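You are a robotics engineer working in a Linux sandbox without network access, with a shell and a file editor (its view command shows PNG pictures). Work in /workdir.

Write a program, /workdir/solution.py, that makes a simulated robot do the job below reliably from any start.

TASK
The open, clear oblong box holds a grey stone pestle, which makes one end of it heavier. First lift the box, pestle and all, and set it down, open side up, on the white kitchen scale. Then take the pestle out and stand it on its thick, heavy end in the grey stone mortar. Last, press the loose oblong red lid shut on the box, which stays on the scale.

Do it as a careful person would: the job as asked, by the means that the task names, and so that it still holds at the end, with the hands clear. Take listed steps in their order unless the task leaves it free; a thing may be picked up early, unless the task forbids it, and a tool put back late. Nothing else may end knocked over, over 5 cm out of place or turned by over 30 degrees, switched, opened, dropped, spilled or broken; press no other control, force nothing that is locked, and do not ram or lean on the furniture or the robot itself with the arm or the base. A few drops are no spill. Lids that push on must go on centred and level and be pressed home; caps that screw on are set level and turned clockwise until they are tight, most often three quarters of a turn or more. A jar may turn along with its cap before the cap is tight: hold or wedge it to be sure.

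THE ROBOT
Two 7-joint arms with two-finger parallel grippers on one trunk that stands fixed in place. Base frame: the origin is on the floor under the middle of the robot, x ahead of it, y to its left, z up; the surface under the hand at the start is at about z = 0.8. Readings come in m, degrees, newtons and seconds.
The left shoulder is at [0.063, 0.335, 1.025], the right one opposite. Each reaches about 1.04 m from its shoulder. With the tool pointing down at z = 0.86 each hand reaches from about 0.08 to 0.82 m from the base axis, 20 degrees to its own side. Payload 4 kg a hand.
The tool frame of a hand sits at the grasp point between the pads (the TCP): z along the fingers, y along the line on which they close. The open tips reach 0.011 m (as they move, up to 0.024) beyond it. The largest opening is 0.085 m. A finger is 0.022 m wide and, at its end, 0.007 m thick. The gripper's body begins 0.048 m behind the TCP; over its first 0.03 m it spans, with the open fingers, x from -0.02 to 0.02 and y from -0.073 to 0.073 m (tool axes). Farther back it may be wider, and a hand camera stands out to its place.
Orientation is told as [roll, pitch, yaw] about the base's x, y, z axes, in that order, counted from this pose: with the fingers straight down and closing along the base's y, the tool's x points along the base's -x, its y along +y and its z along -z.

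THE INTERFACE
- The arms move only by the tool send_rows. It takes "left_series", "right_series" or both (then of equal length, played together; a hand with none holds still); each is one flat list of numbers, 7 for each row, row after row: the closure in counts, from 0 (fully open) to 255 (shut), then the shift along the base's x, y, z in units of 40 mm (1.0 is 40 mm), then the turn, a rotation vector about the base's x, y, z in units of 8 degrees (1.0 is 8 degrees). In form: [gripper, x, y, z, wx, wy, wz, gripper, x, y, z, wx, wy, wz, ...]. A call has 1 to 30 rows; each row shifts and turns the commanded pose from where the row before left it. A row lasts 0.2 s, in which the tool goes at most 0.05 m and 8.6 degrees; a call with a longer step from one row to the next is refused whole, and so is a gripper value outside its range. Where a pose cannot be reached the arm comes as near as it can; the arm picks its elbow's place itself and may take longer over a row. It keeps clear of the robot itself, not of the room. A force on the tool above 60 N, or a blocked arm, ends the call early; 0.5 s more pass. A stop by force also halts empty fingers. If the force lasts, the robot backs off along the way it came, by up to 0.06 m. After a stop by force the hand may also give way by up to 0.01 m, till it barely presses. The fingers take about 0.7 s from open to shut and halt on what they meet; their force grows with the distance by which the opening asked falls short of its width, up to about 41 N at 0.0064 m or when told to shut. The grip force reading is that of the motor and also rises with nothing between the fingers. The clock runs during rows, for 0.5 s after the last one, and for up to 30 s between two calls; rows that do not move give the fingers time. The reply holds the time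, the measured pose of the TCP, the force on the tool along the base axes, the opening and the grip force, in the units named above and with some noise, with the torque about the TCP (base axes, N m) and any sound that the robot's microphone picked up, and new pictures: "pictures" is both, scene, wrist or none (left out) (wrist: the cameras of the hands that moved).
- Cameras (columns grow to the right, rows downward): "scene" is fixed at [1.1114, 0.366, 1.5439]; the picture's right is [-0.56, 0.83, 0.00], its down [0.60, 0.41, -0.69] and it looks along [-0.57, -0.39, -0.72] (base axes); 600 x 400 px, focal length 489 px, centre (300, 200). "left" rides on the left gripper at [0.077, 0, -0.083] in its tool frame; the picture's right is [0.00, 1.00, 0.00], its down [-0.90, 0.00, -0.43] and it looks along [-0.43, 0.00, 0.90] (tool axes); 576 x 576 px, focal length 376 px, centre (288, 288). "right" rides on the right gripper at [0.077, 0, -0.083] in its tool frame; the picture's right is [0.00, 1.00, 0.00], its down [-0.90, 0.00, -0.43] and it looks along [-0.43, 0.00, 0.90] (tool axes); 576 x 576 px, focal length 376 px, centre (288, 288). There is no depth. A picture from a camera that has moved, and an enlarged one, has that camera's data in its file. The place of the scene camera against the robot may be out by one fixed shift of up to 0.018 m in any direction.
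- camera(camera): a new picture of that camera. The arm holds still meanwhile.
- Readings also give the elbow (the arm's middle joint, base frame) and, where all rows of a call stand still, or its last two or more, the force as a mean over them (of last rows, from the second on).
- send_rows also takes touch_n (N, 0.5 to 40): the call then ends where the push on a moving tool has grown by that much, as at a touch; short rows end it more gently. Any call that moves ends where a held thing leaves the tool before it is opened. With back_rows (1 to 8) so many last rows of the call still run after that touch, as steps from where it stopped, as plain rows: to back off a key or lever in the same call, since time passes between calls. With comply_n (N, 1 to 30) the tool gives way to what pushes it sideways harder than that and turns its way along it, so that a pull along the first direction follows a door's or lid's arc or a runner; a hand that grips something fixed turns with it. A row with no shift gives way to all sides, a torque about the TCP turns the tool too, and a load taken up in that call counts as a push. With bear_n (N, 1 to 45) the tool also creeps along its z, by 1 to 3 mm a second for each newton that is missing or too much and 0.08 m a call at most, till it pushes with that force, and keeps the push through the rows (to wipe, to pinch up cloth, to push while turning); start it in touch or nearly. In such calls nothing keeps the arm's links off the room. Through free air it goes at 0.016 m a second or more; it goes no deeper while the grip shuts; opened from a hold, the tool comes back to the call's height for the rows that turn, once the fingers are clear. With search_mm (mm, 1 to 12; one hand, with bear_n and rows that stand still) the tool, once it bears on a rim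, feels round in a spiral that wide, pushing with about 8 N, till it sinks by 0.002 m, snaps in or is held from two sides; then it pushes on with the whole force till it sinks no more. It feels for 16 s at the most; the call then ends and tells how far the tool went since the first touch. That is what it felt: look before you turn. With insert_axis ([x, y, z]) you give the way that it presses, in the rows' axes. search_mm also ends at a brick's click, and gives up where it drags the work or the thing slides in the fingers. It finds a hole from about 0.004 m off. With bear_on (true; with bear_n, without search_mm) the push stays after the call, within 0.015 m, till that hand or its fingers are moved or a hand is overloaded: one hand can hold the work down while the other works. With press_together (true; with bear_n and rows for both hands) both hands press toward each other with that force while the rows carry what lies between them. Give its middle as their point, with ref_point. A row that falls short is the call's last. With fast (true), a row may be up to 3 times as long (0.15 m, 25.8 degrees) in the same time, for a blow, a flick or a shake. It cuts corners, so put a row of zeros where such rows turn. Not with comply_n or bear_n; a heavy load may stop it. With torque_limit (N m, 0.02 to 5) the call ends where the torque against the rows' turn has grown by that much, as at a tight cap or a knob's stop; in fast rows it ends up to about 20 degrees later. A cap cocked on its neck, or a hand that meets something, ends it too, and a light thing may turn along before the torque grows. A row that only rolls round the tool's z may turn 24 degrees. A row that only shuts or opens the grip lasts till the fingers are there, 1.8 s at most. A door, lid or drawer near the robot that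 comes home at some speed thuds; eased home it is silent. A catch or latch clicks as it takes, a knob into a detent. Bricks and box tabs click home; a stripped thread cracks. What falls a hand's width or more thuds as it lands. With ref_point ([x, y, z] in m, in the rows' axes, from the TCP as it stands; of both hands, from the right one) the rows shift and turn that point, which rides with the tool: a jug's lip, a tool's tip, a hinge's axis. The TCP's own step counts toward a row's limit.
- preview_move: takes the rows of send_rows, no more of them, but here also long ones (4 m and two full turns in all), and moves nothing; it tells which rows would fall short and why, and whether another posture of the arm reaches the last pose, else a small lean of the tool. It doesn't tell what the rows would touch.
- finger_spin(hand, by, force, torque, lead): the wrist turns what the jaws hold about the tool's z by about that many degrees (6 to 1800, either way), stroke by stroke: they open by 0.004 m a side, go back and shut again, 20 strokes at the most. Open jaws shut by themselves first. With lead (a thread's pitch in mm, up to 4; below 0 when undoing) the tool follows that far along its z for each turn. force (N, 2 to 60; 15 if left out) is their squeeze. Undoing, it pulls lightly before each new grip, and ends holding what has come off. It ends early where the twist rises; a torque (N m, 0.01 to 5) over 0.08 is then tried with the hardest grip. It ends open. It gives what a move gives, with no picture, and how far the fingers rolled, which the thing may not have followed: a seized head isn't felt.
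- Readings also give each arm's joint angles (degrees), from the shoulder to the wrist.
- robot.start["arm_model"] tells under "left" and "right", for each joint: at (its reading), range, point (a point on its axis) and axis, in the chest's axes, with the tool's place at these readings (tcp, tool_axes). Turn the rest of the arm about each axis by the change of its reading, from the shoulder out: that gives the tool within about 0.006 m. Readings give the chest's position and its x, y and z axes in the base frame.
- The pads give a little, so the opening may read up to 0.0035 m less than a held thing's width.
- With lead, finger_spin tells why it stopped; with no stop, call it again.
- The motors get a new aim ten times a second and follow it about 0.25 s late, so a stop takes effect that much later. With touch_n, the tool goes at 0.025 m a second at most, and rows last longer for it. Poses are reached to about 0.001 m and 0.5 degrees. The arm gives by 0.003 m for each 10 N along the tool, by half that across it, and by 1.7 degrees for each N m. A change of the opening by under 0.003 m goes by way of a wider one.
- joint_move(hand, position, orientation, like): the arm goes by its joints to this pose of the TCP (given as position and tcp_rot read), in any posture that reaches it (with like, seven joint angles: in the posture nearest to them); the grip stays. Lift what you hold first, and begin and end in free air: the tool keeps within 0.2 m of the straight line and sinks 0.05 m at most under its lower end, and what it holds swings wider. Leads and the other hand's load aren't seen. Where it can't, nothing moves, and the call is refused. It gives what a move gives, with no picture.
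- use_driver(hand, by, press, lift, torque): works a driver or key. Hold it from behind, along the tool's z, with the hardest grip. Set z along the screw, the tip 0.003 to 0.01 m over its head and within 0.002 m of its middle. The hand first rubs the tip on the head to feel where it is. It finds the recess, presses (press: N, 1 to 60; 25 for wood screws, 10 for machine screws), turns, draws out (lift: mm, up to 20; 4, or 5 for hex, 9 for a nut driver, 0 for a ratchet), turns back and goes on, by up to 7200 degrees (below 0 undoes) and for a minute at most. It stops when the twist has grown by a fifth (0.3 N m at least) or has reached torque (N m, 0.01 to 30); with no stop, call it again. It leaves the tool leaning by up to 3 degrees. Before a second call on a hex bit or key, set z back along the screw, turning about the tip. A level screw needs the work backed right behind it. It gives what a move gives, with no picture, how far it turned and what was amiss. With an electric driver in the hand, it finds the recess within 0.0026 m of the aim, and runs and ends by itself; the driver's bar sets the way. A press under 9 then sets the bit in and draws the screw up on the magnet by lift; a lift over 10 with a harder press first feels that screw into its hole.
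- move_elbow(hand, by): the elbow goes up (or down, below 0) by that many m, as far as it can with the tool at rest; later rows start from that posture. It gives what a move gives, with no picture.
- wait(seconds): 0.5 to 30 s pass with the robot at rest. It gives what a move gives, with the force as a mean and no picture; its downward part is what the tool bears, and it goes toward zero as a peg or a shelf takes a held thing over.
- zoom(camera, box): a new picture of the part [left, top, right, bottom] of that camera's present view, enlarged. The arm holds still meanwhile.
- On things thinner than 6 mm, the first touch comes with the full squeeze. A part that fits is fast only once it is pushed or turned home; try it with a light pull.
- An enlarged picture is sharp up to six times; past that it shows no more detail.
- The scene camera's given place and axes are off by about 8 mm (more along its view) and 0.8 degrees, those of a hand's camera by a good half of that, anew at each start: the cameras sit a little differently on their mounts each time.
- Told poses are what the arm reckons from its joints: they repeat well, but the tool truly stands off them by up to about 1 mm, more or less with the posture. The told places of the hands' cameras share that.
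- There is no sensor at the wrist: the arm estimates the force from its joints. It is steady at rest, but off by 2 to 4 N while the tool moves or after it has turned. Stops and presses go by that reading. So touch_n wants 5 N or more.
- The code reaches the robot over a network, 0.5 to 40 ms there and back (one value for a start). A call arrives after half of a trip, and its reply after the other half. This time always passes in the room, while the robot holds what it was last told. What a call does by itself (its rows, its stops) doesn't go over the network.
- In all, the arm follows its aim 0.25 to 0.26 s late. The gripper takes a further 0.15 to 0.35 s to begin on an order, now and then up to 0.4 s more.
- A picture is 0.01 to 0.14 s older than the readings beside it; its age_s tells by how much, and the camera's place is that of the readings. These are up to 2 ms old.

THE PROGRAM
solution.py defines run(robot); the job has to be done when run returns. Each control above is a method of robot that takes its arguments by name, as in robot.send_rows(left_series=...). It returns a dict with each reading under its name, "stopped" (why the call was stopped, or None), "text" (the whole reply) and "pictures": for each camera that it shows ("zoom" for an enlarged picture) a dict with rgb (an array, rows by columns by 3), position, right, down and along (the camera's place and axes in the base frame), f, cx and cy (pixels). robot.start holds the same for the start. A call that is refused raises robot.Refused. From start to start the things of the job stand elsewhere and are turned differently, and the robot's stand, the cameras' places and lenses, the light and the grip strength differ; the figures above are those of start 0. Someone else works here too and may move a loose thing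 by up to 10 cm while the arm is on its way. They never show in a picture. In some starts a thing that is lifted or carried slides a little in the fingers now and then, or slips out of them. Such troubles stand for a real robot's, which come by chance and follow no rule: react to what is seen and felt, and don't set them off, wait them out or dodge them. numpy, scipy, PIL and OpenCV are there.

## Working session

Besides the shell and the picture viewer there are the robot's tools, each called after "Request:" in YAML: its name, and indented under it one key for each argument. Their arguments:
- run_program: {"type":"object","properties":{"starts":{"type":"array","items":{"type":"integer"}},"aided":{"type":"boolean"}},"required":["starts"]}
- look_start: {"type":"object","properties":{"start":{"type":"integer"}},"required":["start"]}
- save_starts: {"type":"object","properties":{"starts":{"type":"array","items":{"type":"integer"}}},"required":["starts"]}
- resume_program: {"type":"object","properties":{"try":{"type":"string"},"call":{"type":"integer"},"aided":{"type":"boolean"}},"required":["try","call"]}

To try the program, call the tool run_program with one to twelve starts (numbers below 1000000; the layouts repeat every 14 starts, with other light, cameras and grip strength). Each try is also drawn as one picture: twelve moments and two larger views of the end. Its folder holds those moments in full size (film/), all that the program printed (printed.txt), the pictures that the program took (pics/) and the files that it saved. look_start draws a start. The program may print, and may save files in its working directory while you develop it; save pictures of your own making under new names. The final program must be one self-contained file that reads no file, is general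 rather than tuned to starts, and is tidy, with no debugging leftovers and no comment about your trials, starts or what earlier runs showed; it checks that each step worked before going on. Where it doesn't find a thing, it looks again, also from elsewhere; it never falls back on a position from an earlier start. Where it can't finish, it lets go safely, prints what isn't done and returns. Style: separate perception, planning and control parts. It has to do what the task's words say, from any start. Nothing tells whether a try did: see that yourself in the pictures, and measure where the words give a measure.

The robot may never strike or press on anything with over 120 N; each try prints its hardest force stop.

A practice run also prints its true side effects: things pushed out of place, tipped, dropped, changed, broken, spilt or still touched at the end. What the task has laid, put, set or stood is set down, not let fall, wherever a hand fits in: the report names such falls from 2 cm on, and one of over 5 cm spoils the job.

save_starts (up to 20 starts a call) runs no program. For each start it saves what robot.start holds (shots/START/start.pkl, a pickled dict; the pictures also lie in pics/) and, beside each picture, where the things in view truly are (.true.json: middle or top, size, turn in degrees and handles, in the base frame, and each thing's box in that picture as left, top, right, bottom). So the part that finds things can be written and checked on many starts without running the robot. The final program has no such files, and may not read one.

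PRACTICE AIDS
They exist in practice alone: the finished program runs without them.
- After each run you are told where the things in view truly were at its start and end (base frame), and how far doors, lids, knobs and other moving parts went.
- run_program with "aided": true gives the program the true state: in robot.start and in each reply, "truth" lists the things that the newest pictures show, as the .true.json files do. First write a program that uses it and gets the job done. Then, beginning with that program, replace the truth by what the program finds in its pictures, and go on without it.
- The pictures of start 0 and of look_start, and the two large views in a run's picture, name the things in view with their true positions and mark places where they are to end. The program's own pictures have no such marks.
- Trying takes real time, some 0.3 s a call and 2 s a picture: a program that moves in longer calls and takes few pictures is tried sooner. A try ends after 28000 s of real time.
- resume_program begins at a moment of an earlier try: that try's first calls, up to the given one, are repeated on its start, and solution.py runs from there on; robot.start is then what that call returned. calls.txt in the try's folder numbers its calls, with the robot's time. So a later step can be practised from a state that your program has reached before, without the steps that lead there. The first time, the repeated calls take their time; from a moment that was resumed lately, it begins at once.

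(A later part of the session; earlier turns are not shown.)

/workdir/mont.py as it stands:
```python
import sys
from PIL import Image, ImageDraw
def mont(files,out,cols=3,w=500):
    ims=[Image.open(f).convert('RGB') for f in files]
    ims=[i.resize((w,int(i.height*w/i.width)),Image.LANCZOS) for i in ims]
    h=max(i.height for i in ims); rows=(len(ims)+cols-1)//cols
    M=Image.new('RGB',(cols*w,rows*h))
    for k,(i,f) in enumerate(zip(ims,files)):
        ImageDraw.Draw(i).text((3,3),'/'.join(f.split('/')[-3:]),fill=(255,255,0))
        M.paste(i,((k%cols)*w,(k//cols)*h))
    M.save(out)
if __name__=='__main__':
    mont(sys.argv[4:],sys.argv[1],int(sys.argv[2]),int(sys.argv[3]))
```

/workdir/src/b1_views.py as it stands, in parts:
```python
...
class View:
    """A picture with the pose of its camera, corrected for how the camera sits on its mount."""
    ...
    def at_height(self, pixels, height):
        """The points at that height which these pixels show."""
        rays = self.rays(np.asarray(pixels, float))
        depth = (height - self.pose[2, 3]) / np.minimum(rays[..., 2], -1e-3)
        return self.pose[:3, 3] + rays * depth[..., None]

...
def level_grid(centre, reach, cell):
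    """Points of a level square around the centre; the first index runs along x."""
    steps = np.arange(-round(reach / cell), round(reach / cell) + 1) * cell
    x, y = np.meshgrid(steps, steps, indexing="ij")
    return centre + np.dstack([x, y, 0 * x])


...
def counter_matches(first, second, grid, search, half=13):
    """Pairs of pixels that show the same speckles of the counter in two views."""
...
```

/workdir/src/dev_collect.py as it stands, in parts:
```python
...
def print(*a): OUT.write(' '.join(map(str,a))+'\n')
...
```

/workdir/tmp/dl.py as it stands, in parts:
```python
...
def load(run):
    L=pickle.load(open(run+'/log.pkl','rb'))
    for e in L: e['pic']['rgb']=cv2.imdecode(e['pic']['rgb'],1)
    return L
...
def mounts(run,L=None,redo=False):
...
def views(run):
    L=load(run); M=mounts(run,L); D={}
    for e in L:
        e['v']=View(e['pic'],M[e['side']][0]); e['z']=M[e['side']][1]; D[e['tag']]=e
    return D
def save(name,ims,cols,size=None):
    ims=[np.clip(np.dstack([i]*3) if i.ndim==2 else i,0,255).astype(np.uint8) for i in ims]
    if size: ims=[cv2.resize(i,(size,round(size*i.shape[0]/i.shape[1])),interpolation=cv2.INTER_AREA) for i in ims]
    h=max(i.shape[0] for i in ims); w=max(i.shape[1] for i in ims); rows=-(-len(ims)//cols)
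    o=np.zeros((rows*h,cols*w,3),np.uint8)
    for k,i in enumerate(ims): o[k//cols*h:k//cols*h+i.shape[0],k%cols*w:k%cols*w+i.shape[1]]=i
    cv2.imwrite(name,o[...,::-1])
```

```bash
cd /workdir && cat > tmp/t3.py <<'E'
exec(open('tmp/dl.py').read())
for r in ['runs/021_start0','runs/022_start0','runs/026_start100','runs/026_start109']:
    L=load(r); m,z=mounts(r)['left']
    es=[e for e in L if e['side']=='left' and e['tag'] in ('cal0','cal1','cal2','cal3','survey_near','survey_near2','scale','pestle','pestle2','box_pre','box_last','box_set','pestle_on','pestle_on2')]
    vs=[View(e['pic'],m) for e in es]; ref=vs[4]
    g=level_grid(ref.at_height([288,175],z),0.28,0.001)
    print(r)
    for e,v in zip(es,vs):
        a,b=counter_matches(ref,v,g,6)
        if len(a)<5: continue
        d=(v.at_height(b,z)-ref.at_height(a,z))[:,:2]*1000
        print('  ',e['tag'],len(d),np.median(d,0).round(2),'spread',(1.48*np.median(abs(d-np.median(d,0)),0)).round(2),'age',e['pic']['age_s'])
E
python3 tmp/t3.py
```

```text
runs/021_start0
   cal0 170 [ 0.04 -0.1 ] spread [0.25 0.15] age 0.022
   cal1 188 [-0.06  0.13] spread [0.24 0.22] age 0.042
   cal2 189 [-0.23  0.41] spread [0.23 0.14] age 0.028
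   cal3 202 [-0.13  0.07] spread [0.07 0.14] age 0.047
   survey_near 580 [ 0. -0.] spread [0.01 0.01] age 0.024
   survey_near2 485 [-0.32  1.28] spread [0.27 0.28] age 0.045
   scale 195 [-0.15  0.09] spread [0.06 0.13] age 0.049
   pestle 149 [-0.28  0.06] spread [0.11 0.07] age 0.035
   pestle2 143 [-0.14 -0.04] spread [0.07 0.15] age 0.04
   box_pre 111 [0.63 0.18] spread [0.11 0.16] age 0.036
   box_last 39 [0.45 0.48] spread [0.08 0.11] age 0.039
   box_set 87 [-0.08  0.6 ] spread [0.4  0.58] age 0.025
   pestle_on 118 [0.04 0.21] spread [0.07 0.13] age 0.029
   pestle_on2 81 [-0.22  0.17] spread [0.06 0.19] age 0.027
runs/022_start0
   cal0 167 [-0.03  0.02] spread [0.11 0.11] age 0.046
   cal1 201 [0.21 0.  ] spread [0.14 0.06] age 0.042
   cal2 197 [0.03 0.01] spread [0.11 0.07] age 0.038
   cal3 203 [0.64 0.49] spread [0.33 0.3 ] age 0.048
   survey_near 580 [-0.  0.] spread [0.01 0.01] age 0.037
   survey_near2 479 [0.52 0.08] spread [0.17 0.23] age 0.026
   scale 193 [-0.07 -0.14] spread [0.08 0.21] age 0.043
   pestle 150 [-0.21 -0.21] spread [0.14 0.15] age 0.023
   pestle2 141 [-0.06 -0.36] spread [0.14 0.24] age 0.044
   box_pre 115 [0.35 0.04] spread [0.19 0.13] age 0.043
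   box_last 38 [0.05 0.04] spread [0.13 0.11] age 0.024
   box_set 90 [-0.19  0.19] spread [0.48 0.33] age 0.019
   pestle_on 122 [0.27 0.23] spread [0.12 0.35] age 0.043
   pestle_on2 82 [ 0.44 -0.59] spread [0.16 0.09] age 0.041
runs/026_start100
   cal0 215 [ 0.03 -0.02] spread [0.2  0.17] age 0.017
   cal1 230 [-0.43  0.6 ] spread [0.33 0.17] age 0.044
   cal2 157 [ 0.16 -0.21] spread [0.17 0.14] age 0.029
   cal3 223 [-0.24  0.01] spread [0.12 0.11] age 0.033
   survey_near 580 [ 0. -0.] spread [0.01 0.01] age 0.031
   survey_near2 523 [ 0.1  -0.19] spread [0.06 0.13] age 0.019
   scale 176 [-0.11  0.09] spread [0.08 0.09] age 0.021
   pestle 129 [-0.14  0.09] spread [0.09 0.1 ] age 0.02
   pestle2 138 [-0.11 -0.12] spread [0.12 0.13] age 0.017
   box_pre 94 [0.09 0.09] spread [0.16 0.24] age 0.031
   box_last 19 [-0.27  0.64] spread [0.17 0.29] age 0.037
runs/026_start109
   cal0 220 [ 0.01 -0.06] spread [0.16 0.17] age 0.033
   cal1 208 [0.57 0.13] spread [0.14 0.19] age 0.029
   cal2 178 [-0.24 -0.31] spread [0.15 0.14] age 0.023
   cal3 211 [0.15 0.16] spread [0.05 0.06] age 0.043
   survey_near 491 [ 0. -0.] spread [0.01 0.01] age 0.027
   survey_near2 428 [ 0.42 -0.45] spread [0.2  0.15] age 0.043
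   scale 168 [ 0.16 -0.01] spread [0.33 0.29] age 0.039
   pestle 162 [ 0.3  -0.18] spread [0.14 0.14] age 0.041
   pestle2 156 [ 0.3  -0.06] spread [0.31 0.18] age 0.029
   box_pre 107 [-0.14 -0.1 ] spread [0.05 0.15] age 0.042
   box_last 44 [ 0.3 -0.6] spread [0.14 0.18] age 0.037
   box_set 83 [ 0.38 -0.39] spread [0.23 0.18] age 0.025
   pestle_on 120 [ 0.35 -0.22] spread [0.19 0.12] age 0.045
   pestle_on2 99 [ 0.51 -0.19] spread [0.2 0.1] age 0.048
```

```bash
cd /workdir && ls && ls src tmp runs && wc -l src/*
```

```text
body.py
kin.py
lib0.py
mont.py
pics
runs
shots
solution.py
src
st11.py
start0
tmp
runs:
002_start0
003_start11
004_start11
005_start11
006_start11
007_start11
008_start11
009_start11
010_start11
011_start11
012_start11
012_start25
012_start39
013_start11
013_start53
013_start67
014_start53
015_start53
016_start53
017_start53
018_start0
019_start0
020_start53
021_start0
022_start0
023_start0
024_start0
025_start0
025_start7
026_start100
026_start101
026_start102
026_start103
026_start104
026_start106
026_start109
026_start111
026_start99
027_start99

src:
a_common.py
b1_views.py
c_planning.py
d_control.py
dev_collect.py
dev_model.py

tmp:
a.png
dl.py
m.png
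m0.png
m1.png
m2.png
t1.py
t2.py
t3.py
x.py
   75 src/a_common.py
  121 src/b1_views.py
  140 src/c_planning.py
  123 src/d_control.py
  163 src/dev_collect.py
    2 src/dev_model.py
  624 total
```

```bash
cd /workdir && cat src/a_common.py src/b1_views.py
```

```text
"""Set the box on the scale, stand the pestle in the mortar, press the lid shut.

Lengths are in metres and angles in degrees. A pose is a 4 x 4 matrix in the base frame.
"""
import cv2
import numpy as np
from scipy import ndimage
from scipy.optimize import least_squares
from scipy.spatial.transform import Rotation


class Trouble(Exception):
    """A step did not go as planned; the message says what was seen or felt."""


# ======================================================================================
# Geometry
# ======================================================================================

TOOL_DOWN = np.diag([-1.0, 1.0, -1.0, 1.0])


def shift(x=0.0, y=0.0, z=0.0):
    pose = np.eye(4)
    pose[:3, 3] = x, y, z
    return pose


def spin(axis, degrees):
    pose = np.eye(4)
    pose[:3, :3] = Rotation.from_euler(axis, degrees, degrees=True).as_matrix()
    return pose


def twist(values):
    """The pose made of a shift and a rotation vector in radians."""
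    pose = shift(*values[:3])
    pose[:3, :3] = Rotation.from_rotvec(values[3:]).as_matrix()
    return pose


def aim(heading, lean):
    """The tool pointing down but for a lean toward the heading, its camera behind."""
    return spin("z", heading) @ spin("y", -lean) @ TOOL_DOWN


def raised(pose, height):
    return shift(z=height) @ pose


def apply(pose, points):
    return np.asarray(points) @ pose[:3, :3].T + pose[:3, 3]


def unit(vector):
    return np.asarray(vector) / np.linalg.norm(vector, axis=-1, keepdims=True)


def bearing(vector):
    return np.degrees(np.arctan2(vector[1], vector[0]))


def tilt(pose):
    return np.degrees(np.arccos(np.clip(pose[2, 2], -1, 1)))


def difference(start, end):
    """The shift and the rotation vector (degrees) from one pose to another, in base axes."""
    turn = Rotation.from_matrix(end[..., :3, :3] @ np.swapaxes(start[..., :3, :3], -1, -2))
    return end[..., :3, 3] - start[..., :3, 3], turn.as_rotvec(degrees=True)


def apart(start, end):
    """The distance and the angle between two poses."""
    return tuple(np.linalg.norm(part, axis=-1) for part in difference(start, end))


# ======================================================================================
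# Perception
# ======================================================================================

class View:
    """A picture with the pose of its camera, corrected for how the camera sits on its mount."""

    def __init__(self, picture, mount=np.eye(4), fingers=True):
        self.rgb = np.asarray(picture["rgb"], np.float32)
        self.told = shift(*picture["position"])
        axes = np.transpose([picture["right"], picture["down"], picture["along"]])
        self.told[:3, :3] = Rotation.from_matrix(axes).as_matrix()
        self.pose = self.told @ mount
        self.lens = np.array([[picture["f"], 0, picture["cx"] - 0.5],
                              [0, picture["f"], picture["cy"] - 0.5], [0, 0, 1]])
        rows, columns = np.indices(self.rgb.shape[:2])
        across, down = (columns - picture["cx"]) / picture["f"], (rows - picture["cy"]) / picture["f"]
        self.clear = (down < np.where(abs(across) < 0.48, 0.09, 0.28)) | (not fingers)

    @property
    def grey(self):
        return self.rgb.mean(2)

    def project(self, points):
        image = apply(np.linalg.inv(self.pose), points) @ self.lens.T
        return image[..., :2] / np.maximum(image[..., 2:], 1e-3)

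    def rays(self, pixels):
        return (np.insert(pixels, 2, 1, axis=-1) @ np.linalg.inv(self.lens).T) @ self.pose[:3, :3].T

    def at_height(self, pixels, height):
        """The points at that height which these pixels show."""
        rays = self.rays(np.asarray(pixels, float))
        depth = (height - self.pose[2, 3]) / np.minimum(rays[..., 2], -1e-3)
        return self.pose[:3, 3] + rays * depth[..., None]

    def homography(self, height):
        """Takes (x, y, 1) at that height to pixels."""
        inverse = np.linalg.inv(self.pose)[:3]
        return self.lens @ np.c_[inverse[:, :2], inverse[:, 2] * height + inverse[:, 3]]

    def sample(self, image, points):
        """The image's values where the points show; zero outside of it."""
        pixels = self.project(points).astype(np.float32)
        grid = pixels.reshape(-1, *pixels.shape[-2:])
        values = cv2.remap(image.astype(np.float32), grid, None, cv2.INTER_LINEAR)
        return values.reshape(pixels.shape[:-1] + image.shape[2:])


def level_grid(centre, reach, cell):
    """Points of a level square around the centre; the first index runs along x."""
    steps = np.arange(-round(reach / cell), round(reach / cell) + 1) * cell
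    x, y = np.meshgrid(steps, steps, indexing="ij")
    return centre + np.dstack([x, y, 0 * x])


def blurred(image, sigma):
    return cv2.GaussianBlur(image.astype(np.float32), (0, 0), sigma)


def detail(grey):
    return blurred(grey, 0.7) - blurred(grey, 4)


def summit(before, peak, after):
    """Where the parabola through three neighbouring values peaks, from the middle one."""
    return np.clip(0.5 * (after - before) / np.maximum(2 * peak - before - after, 1e-6), -1, 1)


def counter_matches(first, second, grid, search, half=13):
    """Pairs of pixels that show the same speckles of the counter in two views."""
    tops = [detail(view.sample(view.grey, grid)) for view in (first, second)]
    seen = np.minimum(*(view.sample(view.clear, grid) for view in (first, second)))
    seen = ndimage.minimum_filter(seen, 2 * half + 9) > 0.99
    edge = half + search
    pairs = []
    for i in range(edge, len(grid) - edge, 14):
        for j in range(edge, len(grid) - edge, 14):
            patch = tops[0][i - half:i + half + 1, j - half:j + half + 1]
            grain = np.median(abs(patch))
            if not seen[i, j] or grain < 1.5 or abs(patch).max() > 6 * grain:
                continue
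            around = tops[1][i - edge:i + edge + 1, j - edge:j + edge + 1]
            score = cv2.matchTemplate(around, patch, cv2.TM_CCOEFF_NORMED)
            a, b = np.unravel_index(score.argmax(), score.shape)
            if score[a, b] > 0.65 and 0 < min(a, b) and max(a, b) < 2 * search:
                offset = [a - search + summit(*score[a - 1:a + 2, b]),
                          b - search + summit(*score[a, b - 1:b + 2]), 0]
                pairs.append([grid[i, j], grid[i, j] + offset * (grid[1, 1] - grid[0, 0])])
    pairs = np.reshape(pairs, (-1, 2, 3))
    return first.project(pairs[:, 0]), second.project(pairs[:, 1])


def calibrate(pictures, spot):
    """The hand camera's mount error and the counter's height, from views of one spot on it."""
    views = [View(picture) for picture in pictures]
    spread = np.array([0.005] * 3 + [0.01] * 3 + [0.02])

    def adopt(values):
        for view in views:
            view.pose = view.told @ twist(values[:6])
        return spot[2] + values[6]

    def misfit(values):
        height = adopt(values)
        gaps = [b.project(a.at_height(in_a, height)) - in_b for a, b, in_a, in_b in pairs]
        return np.r_[np.arcsinh(np.vstack(gaps).ravel() / 0.5), values / spread]

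    values = np.zeros(7)
    for search in (32, 6):
        grid = level_grid(np.r_[spot[:2], adopt(values)], 0.28, 0.001)
        pairs = [(a, b, *counter_matches(a, b, grid, search))
                 for i, a in enumerate(views) for b in views[:i]]
        if sum(len(pair[2]) > 15 for pair in pairs) < len(views):
            raise Trouble("too little of the counter shows to check the hand camera")
        values = least_squares(misfit, values, x_scale=spread).x
    if np.median(abs(misfit(values))) > 1.5:
        raise Trouble("the hand camera's views of the counter disagree")
    return twist(values[:6]), adopt(values)
```

```bash
cd /workdir && cat src/c_planning.py src/d_control.py
```

```text
# ======================================================================================
# Planning
# ======================================================================================

EASY_REACH = 0.85                            # farther out the shoulder is slow to lift
CAMERA_IN_TOOL = np.array([0.077, 0.0, -0.083])
SIGHT_IN_TOOL = unit([-0.16, 0.0, 1.0])      # through the part of the picture free of fingers
HAND_OUTLINE = np.array([[0, 0.05, 0.02], [0, -0.05, 0.02], [0, 0.075, -0.06], [0, -0.075, -0.06],
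                         [0.1, 0, -0.08], [-0.055, 0, -0.12], [-0.045, 0, -0.31],
                         [0.045, 0, -0.31]])


class Arm:
    """The kinematics of one arm. Postures are rows of seven joint angles."""

    def __init__(self, start, side):
        model = start["arm_model"][side]
        chest = shift(*start["chest position"])
        chest[:3, :3] = np.transpose(start["chest axes"])
        self.rest = np.array(model["at"])
        self.limits = np.array(model["range"])
        self.points = apply(chest, model["point"])
        self.axes = unit(np.array(model["axis"]) @ chest[:3, :3].T)
        self.cross = np.cross(np.eye(3), self.axes[:, None, :])
        self.tool = shift(*model["tcp"])
        self.tool[:3, :3] = np.transpose(model["tool_axes"])
        self.tool = chest @ self.tool
        self.shoulder = self.points[1]

    def forward(self, postures):
        """The tool poses, and a point on each joint and its axis."""
        count = len(postures)
        angles = np.radians(postures - self.rest)[:, :, None, None]
        turns = (np.eye(3) + np.sin(angles) * self.cross
                 + (1 - np.cos(angles)) * (self.cross @ self.cross))
        chain, link = np.tile(np.eye(4), (2, count, 1, 1))
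        points, axes = np.empty((2, count, 7, 3))
        for joint, point in enumerate(self.points):
            points[:, joint] = chain[:, :3, :3] @ point + chain[:, :3, 3]
            axes[:, joint] = chain[:, :3, :3] @ self.axes[joint]
            link[:, :3, :3] = turns[:, joint]
            link[:, :3, 3] = point - turns[:, joint] @ point
            chain = chain @ link
        return chain @ self.tool, points, axes

    def solve(self, goals, postures, rounds, free=np.ones(7)):
        """Damped least squares from the postures to the goals; also tells which arrived."""
        for _ in range(rounds):
            tools, points, axes = self.forward(postures)
            offset, turn = difference(tools, goals)
            error = np.hstack([offset, 0.3 * np.radians(turn)])[..., None]
            rates = np.dstack([np.cross(axes, tools[:, None, :3, 3] - points), 0.3 * axes])
            rates *= free[:, None]
            gram = rates.transpose(0, 2, 1) @ rates + 1e-4 * np.eye(6)
            change = np.degrees(rates @ np.linalg.solve(gram, error))[..., 0]
            postures = postures + change / np.maximum(1, abs(change).max(1, keepdims=True) / 25)
            postures[:, 3] = np.maximum(postures[:, 3], self.limits[3, 0])
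        distance, angle = apart(self.forward(postures)[0], goals)
        return postures, (distance < 0.002) & (angle < 1)

    def strain(self, postures):
        """Grows as joints near their stops and as the elbow swings out of the upright plane."""
        margin = np.minimum(postures - self.limits[:, 0], self.limits[:, 1] - postures)
        cost = (np.maximum(0, 1 - margin / 35) ** 2).sum(1) * 3 + (postures[:, 2] / 90) ** 2
        return np.where((margin.min(1) < 5) | (postures[:, 1] > 100), np.inf, cost)

    def track(self, paths, postures):
        """Follows each path of poses in straight lines; gives the worst strain and the end."""
        worst = self.strain(postures)
        postures = postures.copy()
        for leg in range(1, paths.shape[1]):
            live = np.flatnonzero(np.isfinite(worst))
            if not len(live):
                break
            start, end = paths[live, leg - 1], paths[live, leg]
            offset, turn = difference(start, end)
            distance, angle = apart(start, end)
            steps = int(max(distance.max() / 0.045, angle.max() / 15)) + 1
            for share in np.arange(1, steps + 1) / steps:
                goals = start.copy()
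                goals[:, :3, 3] += share * offset
                goals[:, :3, :3] = (Rotation.from_rotvec(share * turn, degrees=True).as_matrix()
                                    @ start[:, :3, :3])
                after, arrived = self.solve(goals, postures[live], 3)
                hurry = np.maximum(0, abs(after - postures[live]).max(1) / 18 - 1)
                cost = np.where(arrived, self.strain(after) + hurry, np.inf)
                worst[live] = np.maximum(worst[live], cost)
                postures[live] = after
        return worst, postures

    def routes(self, paths, near=None):
        """For each path of poses: its cost, and the best postures at its start and its end."""
        paths = np.asarray(paths)
        seeds = np.array([[0, 45, swivel, 70, roll, bend, 0] for swivel in (-45, -20, 0, 20, 45)
                          for roll, bend in ((0, 60), (0, -40), (90, 45), (-90, 45))], float)
        tiled = np.repeat(paths, len(seeds), axis=0)
        postures = np.tile(seeds, (len(paths), 1))
        outward = tiled[:, 0, :3, 3] - self.shoulder
        postures[:, 0] = self.axes[0, 2] * bearing(outward.T) - postures[:, 2] / 2
        postures, arrived = self.solve(tiled[:, 0], postures, 18, np.array([1, 1, 0, 1, 1, 1, 1]))
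        postures = (postures + 180) % 360 - 180
        cost, ends = np.full(len(tiled), np.inf), postures.copy()
        if arrived.any():
            cost[arrived], ends[arrived] = self.track(tiled[arrived], postures[arrived])
        reach = np.linalg.norm(tiled[:, :, :2, 3] - self.shoulder[:2], axis=2).max(1)
        cost += (np.maximum(0, reach - EASY_REACH) / 0.1) ** 2
        if near is not None:
            cost += abs(postures - near).max(1) / 300
        best = cost.reshape(len(paths), -1).argmin(1) + len(seeds) * np.arange(len(paths))
        return cost[best], postures[best], ends[best]

    def lowest(self, postures):
        """The height of the lowest part of the hand on the way through these postures."""
        way = np.vstack([np.linspace(a, b, 16) for a, b in zip(postures, postures[1:])])
        tools = self.forward(way)[0]
        return (tools[:, 2, :3] @ HAND_OUTLINE.T + tools[:, 2, 3:]).min()

    def transit(self, start, end, floor):
        """Postures from start to end, in short hops that keep the hand above the floor."""
        floor = min(floor, self.lowest([start, start]), self.lowest([end, end])) - 0.015
        for lift in (0, 8, 16, 24, 32):
            middle = (start + end) / 2 - lift * np.array([0, 1, 0, 0, 0, 0, 0])
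            corners = [start, middle, end] if lift else [start, end]
            if self.lowest(corners) > floor:
                break
        else:
            raise Trouble("there is no high way between two postures")
        hops = []
        for a, b in zip(corners, corners[1:]):
            count = int((abs(b - a) / [80, 80, 80, 80, 110, 70, 180]).max()) + 1
            hops += list(np.linspace(a, b, count + 1)[1:])
        return hops


def looking_at(target, distance, orientation):
    """The tool pose of this orientation whose camera has the target in clear view."""
    offset = orientation[:3, :3] @ (CAMERA_IN_TOOL + distance * SIGHT_IN_TOOL)
    return shift(*(target - offset)) @ orientation


# ======================================================================================
# Control
# ======================================================================================

FULL_OPENING = 0.0853


class Link:
    """The robot and its latest readings."""

    def __init__(self, robot):
        self.robot = robot
        self.readings = dict(robot.start)

    def call(self, name, **arguments):
        try:
            reply = getattr(self.robot, name)(**arguments)
        except self.robot.Refused as refusal:
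            raise Trouble(f"{name} was refused: {refusal}") from refusal
        self.readings.update(reply)
        return reply


class Hand:
    """One arm with its gripper and its camera."""

    def __init__(self, link, side):
        self.link, self.side = link, side
        self.arm = Arm(link.robot.start, side)
        self.closure = 0
        self.mount = None
        self.aimed = self.pose

    def reading(self, name):
        return np.array(self.link.readings[f"{self.side}_{name}"])

    @property
    def pose(self):
        return shift(*self.reading("position")) @ spin("xyz", self.reading("tcp_rot")) @ TOOL_DOWN

    @property
    def posture(self):
        return self.reading("joint angles")

    @property
    def width(self):
        return float(self.reading("grip_width"))

    def send(self, rows, **options):
        series = [float(value) for row in rows for value in row]
        return self.link.call("send_rows", **{f"{self.side}_series": series}, **options)

    def grip(self, opening):
        self.closure = round(255 * (1 - min(opening, FULL_OPENING) / FULL_OPENING))
        self.send([[self.closure, 0, 0, 0, 0, 0, 0]])

    def rows(self, poses, speed):
        """Rows through the poses in straight lines, easing into and out of each."""
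        rows, start = [], self.aimed
        for end in poses:
            offset, turn = difference(start, end)
            distance, angle = apart(start, end)
            length = max(distance / (0.2 * speed), angle / 8, 1e-6)
            if length > 2:
                count = int(np.ceil(length)) + 1
                shares = np.r_[0.5, np.ones(count - 2), 0.5]
            else:
                shares = np.ones(int(np.ceil(length)))
            for share in shares / shares.sum():
                rows.append([self.closure, *(share * offset / 0.04), *(share * turn / 8)])
            start = end
        return rows

    def follow(self, poses, speed, **options):
        """Goes through the poses in straight lines; returns why it was stopped, if it was."""
        rows = self.rows(poses, speed)
        for first in range(0, len(rows), 30):
            stopped = self.send(rows[first:first + 30], **options)["stopped"]
            if stopped:
                self.aimed = self.pose
                return stopped
        self.aimed = poses[-1]
        return None

    def move(self, *poses, speed=0.2, slack=0.01):
        """Goes through the poses in free air, and checks that it got there."""
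        stopped = self.follow(poses, speed)
        if stopped:
            raise Trouble(f"the {self.side} hand was {stopped}")
        distance, angle = apart(self.pose, poses[-1])
        if distance > slack or angle > 4:
            self.aimed = self.pose
            raise Trouble(f"the {self.side} hand fell {distance:.3f} m, {angle:.0f} degrees short")

    def feel(self, pose, force):
        """Creeps toward the pose; tells whether a touch of that force ended the way."""
        return bool(self.follow([pose], 0.022, touch_n=force))

    def go(self, posture, floor):
        """Goes to the posture by its joints, with the hand above the floor."""
        for hop in self.arm.transit(self.posture, posture, floor):
            self.hop(hop)

    def hop(self, posture, splits=2):
        pose = self.arm.forward(posture[None])[0][0]
        angles = Rotation.from_matrix((pose @ TOOL_DOWN)[:3, :3]).as_euler("xyz", degrees=True)
        try:
            reply = self.link.call("joint_move", hand=self.side, position=pose[:3, 3].tolist(),
                                   orientation=angles.tolist(), like=posture.tolist())
        except Trouble:
            if not splits:
                raise
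            self.hop((self.posture + posture) / 2, splits - 1)
            self.hop(posture, splits - 1)
        else:
            self.aimed = self.pose if reply["stopped"] else pose
            if reply["stopped"]:
                raise Trouble(f"the {self.side} hand was stopped: {reply['stopped']}")

    def picture(self):
        return self.link.call("camera", camera=self.side)["pictures"][self.side]
```

```bash
cd /workdir && cat src/dev_collect.py tmp/dl.py
```

```text
import pickle, time, traceback
np.set_printoptions(linewidth=200, precision=4, suppress=True)
LOG=[]; TRUTH={}
_call=Link.call
def call(self,name,**a):
    r=_call(self,name,**a)
    for t in r.get('truth') or []: TRUTH[t['name']]=t
    if r.get('stopped'): print('   stop',name,r['stopped'][11:90])
    return r
Link.call=call
def snap(hand,tag):
    p=dict(hand.picture()); p['rgb']=cv2.imencode('.png',p['rgb'])[1]
    LOG.append(dict(tag=tag,side=hand.side,pic=p,truth=dict(TRUTH),pose=hand.pose,width=hand.width,time=hand.link.readings['time']))
def T(n):
    t=TRUTH[n]
    if n=='food box': return shift(*t['centre'])@spin('z',t['yaw'])@shift(z=0.0305)
    if n=='lid': return shift(*t['centre'])@spin('z',t['yaw'])@shift(z=0.0088)
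    if n=='pestle': return shift(*t['centre'])@spin('z',t['yaw'])@spin('y',-t['tilt'])
    if n=='mortar': return shift(*(t.get('top') or t['centre'])[:2],0.89)
    if n=='kitchen scale pan': return shift(*t['top'])@spin('z',t['yaw'])
def tr(*ns):
    for n in ns:
        t=TRUTH.get(n)
        if t: print('   T',n,t.get('centre') or t.get('top'),t.get('yaw'),t.get('tilt'))
FLOOR=1.0
def choose(hands,paths,extra=0):
    best=None
    for h in hands:
        c,q,e=h.arm.routes(paths,h.posture); c=c+extra; i=c.argmin()
        if best is None or c[i]<best[0]: best=(c[i],h,i,q[i],e[i])
    if not np.isfinite(best[0]): raise Trouble('out of reach')
    return best[1:]
def info(h,tag,q=None):
    print(f'{h.link.readings["time"]:.0f}s',tag,h.side,h.reading('position'),'w',h.width,'F',h.reading('wrist_force'),'q',h.posture.round(),'' if q is None else q.round())
def park(h):
    s=np.sign(h.arm.shoulder[1]); p=h.arm.shoulder+[0.2,0.17*s,0.13]
    if np.linalg.norm(h.pose[:3,3]-p)<0.05: return
    _,i,q,e=choose([h],[[shift(*p)@aim(a,0)] for a in range(0,360,45)]); h.go(q,FLOOR)
def look(h,target,dist,tag,pair=0):
    paths=[];extra=[]
    h0=bearing(target-h.arm.shoulder)
    for lean in (0,15,30,45):
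        for turn in range(0,360,45):
            P=looking_at(target,dist,aim(h0,lean)@spin('z',turn)@spin('y',9))
            paths.append([P,P@shift(y=pair)]); extra.append(lean/40)
    _,i,q,e=choose([h],paths,np.array(extra)); h.go(q,FLOOR); snap(h,tag)
    if pair: h.move(paths[i][1]); snap(h,tag+'2')
def calibrate(h,centre):
    d=centre-h.arm.shoulder; d[2]=0; t=h.arm.shoulder+unit(d)*min(0.58,np.linalg.norm(d)); t[2]=0.8
    paths=[[looking_at(t,0.36,aim(a,0)@spin('z',yaw)@spin('y',9+pitch)@spin('x',roll)) for yaw,pitch,roll in ((-55,0,0),(0,18,12),(0,-18,-12),(55,0,0))] for a in range(0,360,30)]
    _,i,q,e=choose([h],paths); h.go(q,FLOOR); snap(h,'cal0')
    for k in (1,2,3): h.move(paths[i][k]); snap(h,'cal%d'%k)
    info(h,'cal',e); h.mount=np.eye(4)
def touch(h,pose,force):
    return h.feel(pose,force)
def box_paths(box,pestle,spot):
    along=0.8*apply(np.linalg.inv(box)@pestle,[0.014,0,0])[0]
    out=[]
    for side in (-1,):
        for flip in (0,180):
            g=shift(along,side*0.041,-0.007)@aim(flip,0)
            a,b=box@g,spot@g
            out.append([raised(a,0.15),a,raised(a,0.056),raised(b,0.038),b,raised(b,0.15)])
    return out
def pick_path(pestle):
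    axis=pestle[:3,0]; rise=np.degrees(np.arcsin(axis[2]))
    g=shift(*apply(pestle,[-0.003,0,0]))@aim(bearing(axis),17+rise)@shift(z=-0.0115)
    return [raised(g@shift(z=-0.07),0.09),g@shift(z=-0.07),g,raised(g,0.19)]
def stand_paths(grip,mortar,h):
    h0=bearing(mortar[:3,3]-h.arm.shoulder); out=[]
    for dh in range(-30,31,10):
        P=shift(*mortar[:3,3])@shift(z=-0.066+0.0755)@spin('z',h0+dh+180)@spin('y',90)
        F=P@grip; back=F@shift(z=-0.09)
        out.append([raised(back,0.12),raised(F,0.1),F,back,raised(back,0.13)])
    return out
def lid_paths(lid,seat,mode):
    out=[];extra=[]
    for lean in (0,-10,10,-20,20,-30,30):
        for end in (0,180):
            for flip in (0,180):
                for turn in (0,180):
                    off=spin('z',end)@(shift(0.079)@spin('z',90) if mode=='end' else shift(y=0.043))
                    g=off@shift(z=-0.004+0.011*abs(np.sin(np.radians(lean))))@aim(flip,lean)@shift(z=-0.0236)
                    a,b=lid@g,seat@spin('z',turn)@g
                    up=b[2,3]-a[2,3]+0.028
                    out.append([raised(a,0.15),a,raised(a,up),raised(b,0.028),b,raised(b,0.15)])
                    d,ang=apart(a,b); extra.append(abs(lean)/15+ang/90+d*2)
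    return out,np.array(extra)
def job(robot):
    link=Link(robot); L,R=Hand(link,'left'),Hand(link,'right')
    for t in robot.start['truth']: TRUTH[t['name']]=t
    for box in ([0,0,300,200],[300,0,600,200],[0,200,300,400],[300,200,600,400])[:0]: link.call('zoom',camera='scene',box=box)
    park(R)
    centre=(T('kitchen scale pan')[:3,3]+T('food box')[:3,3])/2
    calibrate(L,centre)
    look(L,centre*[1,1,0]+[0,0,0.8],0.5,'survey_near',0.07)
    look(L,T('lid')[:3,3]+0.12*unit((T('lid')[:3,3]-L.arm.shoulder)*[1,1,0]),0.55,'survey_far',0.07)
    look(L,T('mortar')[:3,3],0.33,'mortar',0.06)
    look(L,T('kitchen scale pan')[:3,3],0.33,'scale')
    look(L,T('pestle')[:3,3],0.27,'pestle',0.05)
    tr('food box','pestle','mortar','lid','kitchen scale pan')
    box,pestle,mortar,scale=T('food box'),T('pestle'),T('mortar'),T('kitchen scale pan')
    rel=np.linalg.inv(box)@pestle; opts=[]; t0=time.time()
    grip=np.linalg.inv(pestle)@pick_path(pestle)[2]
    stand={h.side:h.arm.routes(stand_paths(grip,mortar,h))[0].min() for h in (L,R)}
    for yaw in range(0,360,30):
        spot=raised(scale,0.061)@spin('z',yaw)
        cb=L.arm.routes(box_paths(box,pestle,spot))[0].min()
        cp=min(h.arm.routes([pick_path(spot@rel)])[0][0]+stand[h.side]+0.5*(h.mount is None) for h in (L,R))
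        opts.append((cb+cp+0.5*abs(np.sin(np.radians(yaw))),yaw))
    print('yaws',np.array(opts)[:,0].round(2),stand,round(time.time()-t0,1))
    spot=raised(scale,0.061)@spin('z',min(opts)[1])
    h=L
    for attempt in range(3):
        paths=box_paths(T('food box'),T('pestle'),spot); _,i,q,e=choose([h],paths); h.go(q,FLOOR); h.grip(0.022)
        snap(h,'box_pre'); p=box_paths(T('food box'),T('pestle'),spot)[i]
        if apart(p[0],h.pose)[0]>0.01: print('BOX MOVED'); tr('food box'); continue
        h.move(raised(p[1],0.04)); snap(h,'box_last'); tr('food box')
        if touch(h,p[1],8): info(h,'box blocked'); h.move(p[0]); continue
        h.grip(0); info(h,'box pinch'); h.move(p[2],speed=0.1); snap(h,'box_lifted'); info(h,'box lifted'); tr('food box','pestle')
        h.move(p[3],speed=0.15); snap(h,'box_over'); tr('food box','kitchen scale pan')
        touch(h,raised(p[4],-0.002),12); info(h,'box down'); h.grip(0.022); h.move(p[5]); snap(h,'box_set'); info(h,'box set',e); tr('food box','pestle'); print('   aim',spot[:3,3],bearing(spot[:3,0]))
        break
    costs=[hh.arm.routes([pick_path(T('pestle'))])[0][0]+stand[hh.side]+0.5*(hh.mount is None) for hh in (L,R)]
    h=(L,R)[np.argmin(costs)]
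    if h is R: park(L); calibrate(R,centre)
    look(h,T('pestle')[:3,3],0.27,'pestle_on',0.05)
    p=pick_path(T('pestle')); _,i,q,e=choose([h],[p]); h.go(q,FLOOR); h.grip(0.043); snap(h,'pestle_pre')
    h.move(p[1],p[2]@shift(z=-0.035)); touch(h,p[2],8); info(h,'pestle at'); print('   aim',p[2][:3,3]); h.grip(0); grip=np.linalg.inv(T('pestle'))@h.pose
    snap(h,'pestle_grip'); h.move(p[3],speed=0.15); snap(h,'pestle_lifted'); info(h,'pestle lifted',e); tr('food box','pestle')
    paths=stand_paths(grip,T('mortar'),h); _,i,q,e=choose([h],paths,abs(np.arange(-30,31,10))/200); p=paths[i]
    h.go(q,FLOOR); info(h,'turned',q); snap(h,'carry'); h.move(p[0]@shift(y=0.04)); snap(h,'carry2'); tr('pestle','mortar')
    p=stand_paths(grip,T('mortar'),h)[i]
    h.move(p[1],speed=0.12); h.move(raised(p[2],0.04),speed=0.06); info(h,'pestle above'); touch(h,raised(p[2],-0.01),9); info(h,'pestle down'); snap(h,'pestle_down'); tr('pestle')
    h.grip(h.width+0.008); h.grip(0.055); h.move(h.pose@shift(z=-0.09),speed=0.07,slack=0.03); h.move(p[4]); snap(h,'stood'); h.move(p[4]@shift(y=0.04)); snap(h,'stood2'); info(h,'stood',e); tr('pestle')
    if h is R: park(R)
    h=L
    for attempt in range(3):
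        paths,extra=lid_paths(T('lid'),raised(T('food box'),0.009),MODE); _,i,q,e=choose([h],paths,extra); print('lid variant',i,'lean',(0,-10,10,-20,20,-30,30)[i//8])
        h.go(e,FLOOR); snap(h,'box_empty'); h.go(q,0.95); h.grip(0.024); snap(h,'lid_pre'); tr('lid','food box')
        p=lid_paths(T('lid'),raised(T('food box'),0.009),MODE)[0][i]
        h.move(raised(p[1],0.012)); touch(h,raised(p[1],-0.002),6); info(h,'lid at'); print('   aim',p[1][:3,3]); 
        h.grip(0); info(h,'lid pinch'); snap(h,'lid_grip'); tr('lid')
        try:
            h.move(p[2],p[3]); snap(h,'lid_over'); info(h,'lid over'); tr('lid')
            if h.width<0.006: raise Trouble('gone')
            h.move(p[4],speed=0.04); snap(h,'lid_down'); tr('lid'); h.grip(0.02)
        except Trouble as t:
            print('LID',t); h.grip(0.02); h.move(raised(h.pose,0.1)); look(h,T('lid')[:3,3],0.33,'lid_lost'); tr('lid'); continue
        h.move(p[5]); snap(h,'lid_set'); tr('lid','food box')
        break
    look(h,T('lid')[:3,3],0.27,'lid_check',0.06)
    h.grip(0); c=T('lid')[:3,3]; paths=[[shift(*c)@shift(z=0.1)@aim(a,0),shift(*c)@aim(a,0)] for a in range(0,360,45)]
    _,i,q,e=choose([h],paths); h.go(q,0.95); h.move(raised(paths[i][1],0.03)); touch(h,raised(paths[i][1],-0.015),35); info(h,'pressed'); h.move(raised(paths[i][0],0.05)); snap(h,'end'); tr('lid','food box','pestle')
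MODE='end'
import io,sys
OUT=io.StringIO()
def print(*a): OUT.write(' '.join(map(str,a))+'\n')
def run(robot):
    try: job(robot)
    except Exception: traceback.print_exc(file=OUT)
    pickle.dump(LOG,open('log.pkl','wb')); open('out.txt','w').write(OUT.getvalue())
import pickle,glob,time,sys,os
import numpy as np
np.set_printoptions(linewidth=200,precision=4,suppress=True)
for f in ['src/a_common.py']+sorted(glob.glob('src/b[0-9]*.py'))+['src/c_planning.py']: exec(compile(open(f).read(),f,'exec'))
def load(run):
    L=pickle.load(open(run+'/log.pkl','rb'))
    for e in L: e['pic']['rgb']=cv2.imdecode(e['pic']['rgb'],1)
    return L
def TT(e,n):
    t=e['truth'][n]
    if n=='food box': return shift(*t['centre'])@spin('z',t['yaw'])@shift(z=0.0305)
    if n=='lid': return shift(*t['centre'])@spin('z',t['yaw'])@shift(z=0.0088)
    if n=='pestle': return shift(*t['centre'])@spin('z',t['yaw'])@spin('y',-t['tilt'])
    if n=='mortar': return shift(*(t.get('top') or t['centre'])[:2],0.89)
    if n=='kitchen scale pan': return shift(*t['top'])@spin('z',t['yaw'])
RUNS=sorted(glob.glob('runs/025_*')+glob.glob('runs/026_*'))
def mounts(run,L=None,redo=False):
    f=run+'/mount.pkl'
    if os.path.exists(f) and not redo: return pickle.load(open(f,'rb'))
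    L=L or load(run); M={}
    for side in ('left','right'):
        pics=[e['pic'] for e in L if e['side']==side and (e['tag'].startswith('cal') or e['tag'] in (('survey_near','pestle','scale') if side=='left' else ('pestle_on','pestle_on2','pestle_pre')))]
        if pics:
            v=View(pics[0]); spot=v.at_height([288,175],0.8); M[side]=calibrate(pics,spot)
    pickle.dump(M,open(f,'wb')); return M
def views(run):
    L=load(run); M=mounts(run,L); D={}
    for e in L:
        e['v']=View(e['pic'],M[e['side']][0]); e['z']=M[e['side']][1]; D[e['tag']]=e
    return D
def save(name,ims,cols,size=None):
    ims=[np.clip(np.dstack([i]*3) if i.ndim==2 else i,0,255).astype(np.uint8) for i in ims]
    if size: ims=[cv2.resize(i,(size,round(size*i.shape[0]/i.shape[1])),interpolation=cv2.INTER_AREA) for i in ims]
    h=max(i.shape[0] for i in ims); w=max(i.shape[1] for i in ims); rows=-(-len(ims)//cols)
    o=np.zeros((rows*h,cols*w,3),np.uint8)
    for k,i in enumerate(ims): o[k//cols*h:k//cols*h+i.shape[0],k%cols*w:k%cols*w+i.shape[1]]=i
    cv2.imwrite(name,o[...,::-1])
```

```bash
cd /workdir && cat > tmp/v1.py <<'E'
exec(open('tmp/dl.py').read())
D=views('runs/026_start99')
print(list(D))
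tags=['cal0','cal3','survey_near','survey_far','survey_far2','mortar','scale','pestle','box_pre','box_last','box_lifted','box_set']
save('tmp/a.png',[D[t]['v'].rgb for t in tags],4,480)
E
python3 tmp/v1.py; python3 mont.py tmp/m.png 3 600 shots/{0,1,2,3,11,13}/pics/*scene.png
```

```text
['cal0', 'cal1', 'cal2', 'cal3', 'survey_near', 'survey_near2', 'survey_far', 'survey_far2', 'mortar', 'mortar2', 'scale', 'pestle', 'pestle2', 'box_pre', 'box_last', 'box_lifted', 'box_over', 'box_set', 'pestle_on', 'pestle_on2', 'pestle_pre', 'pestle_grip', 'pestle_lifted', 'carry', 'carry2', 'pestle_down', 'stood', 'stood2', 'box_empty', 'lid_pre', 'lid_grip', 'lid_over', 'lid_down', 'lid_set', 'lid_check', 'lid_check2', 'end']
```

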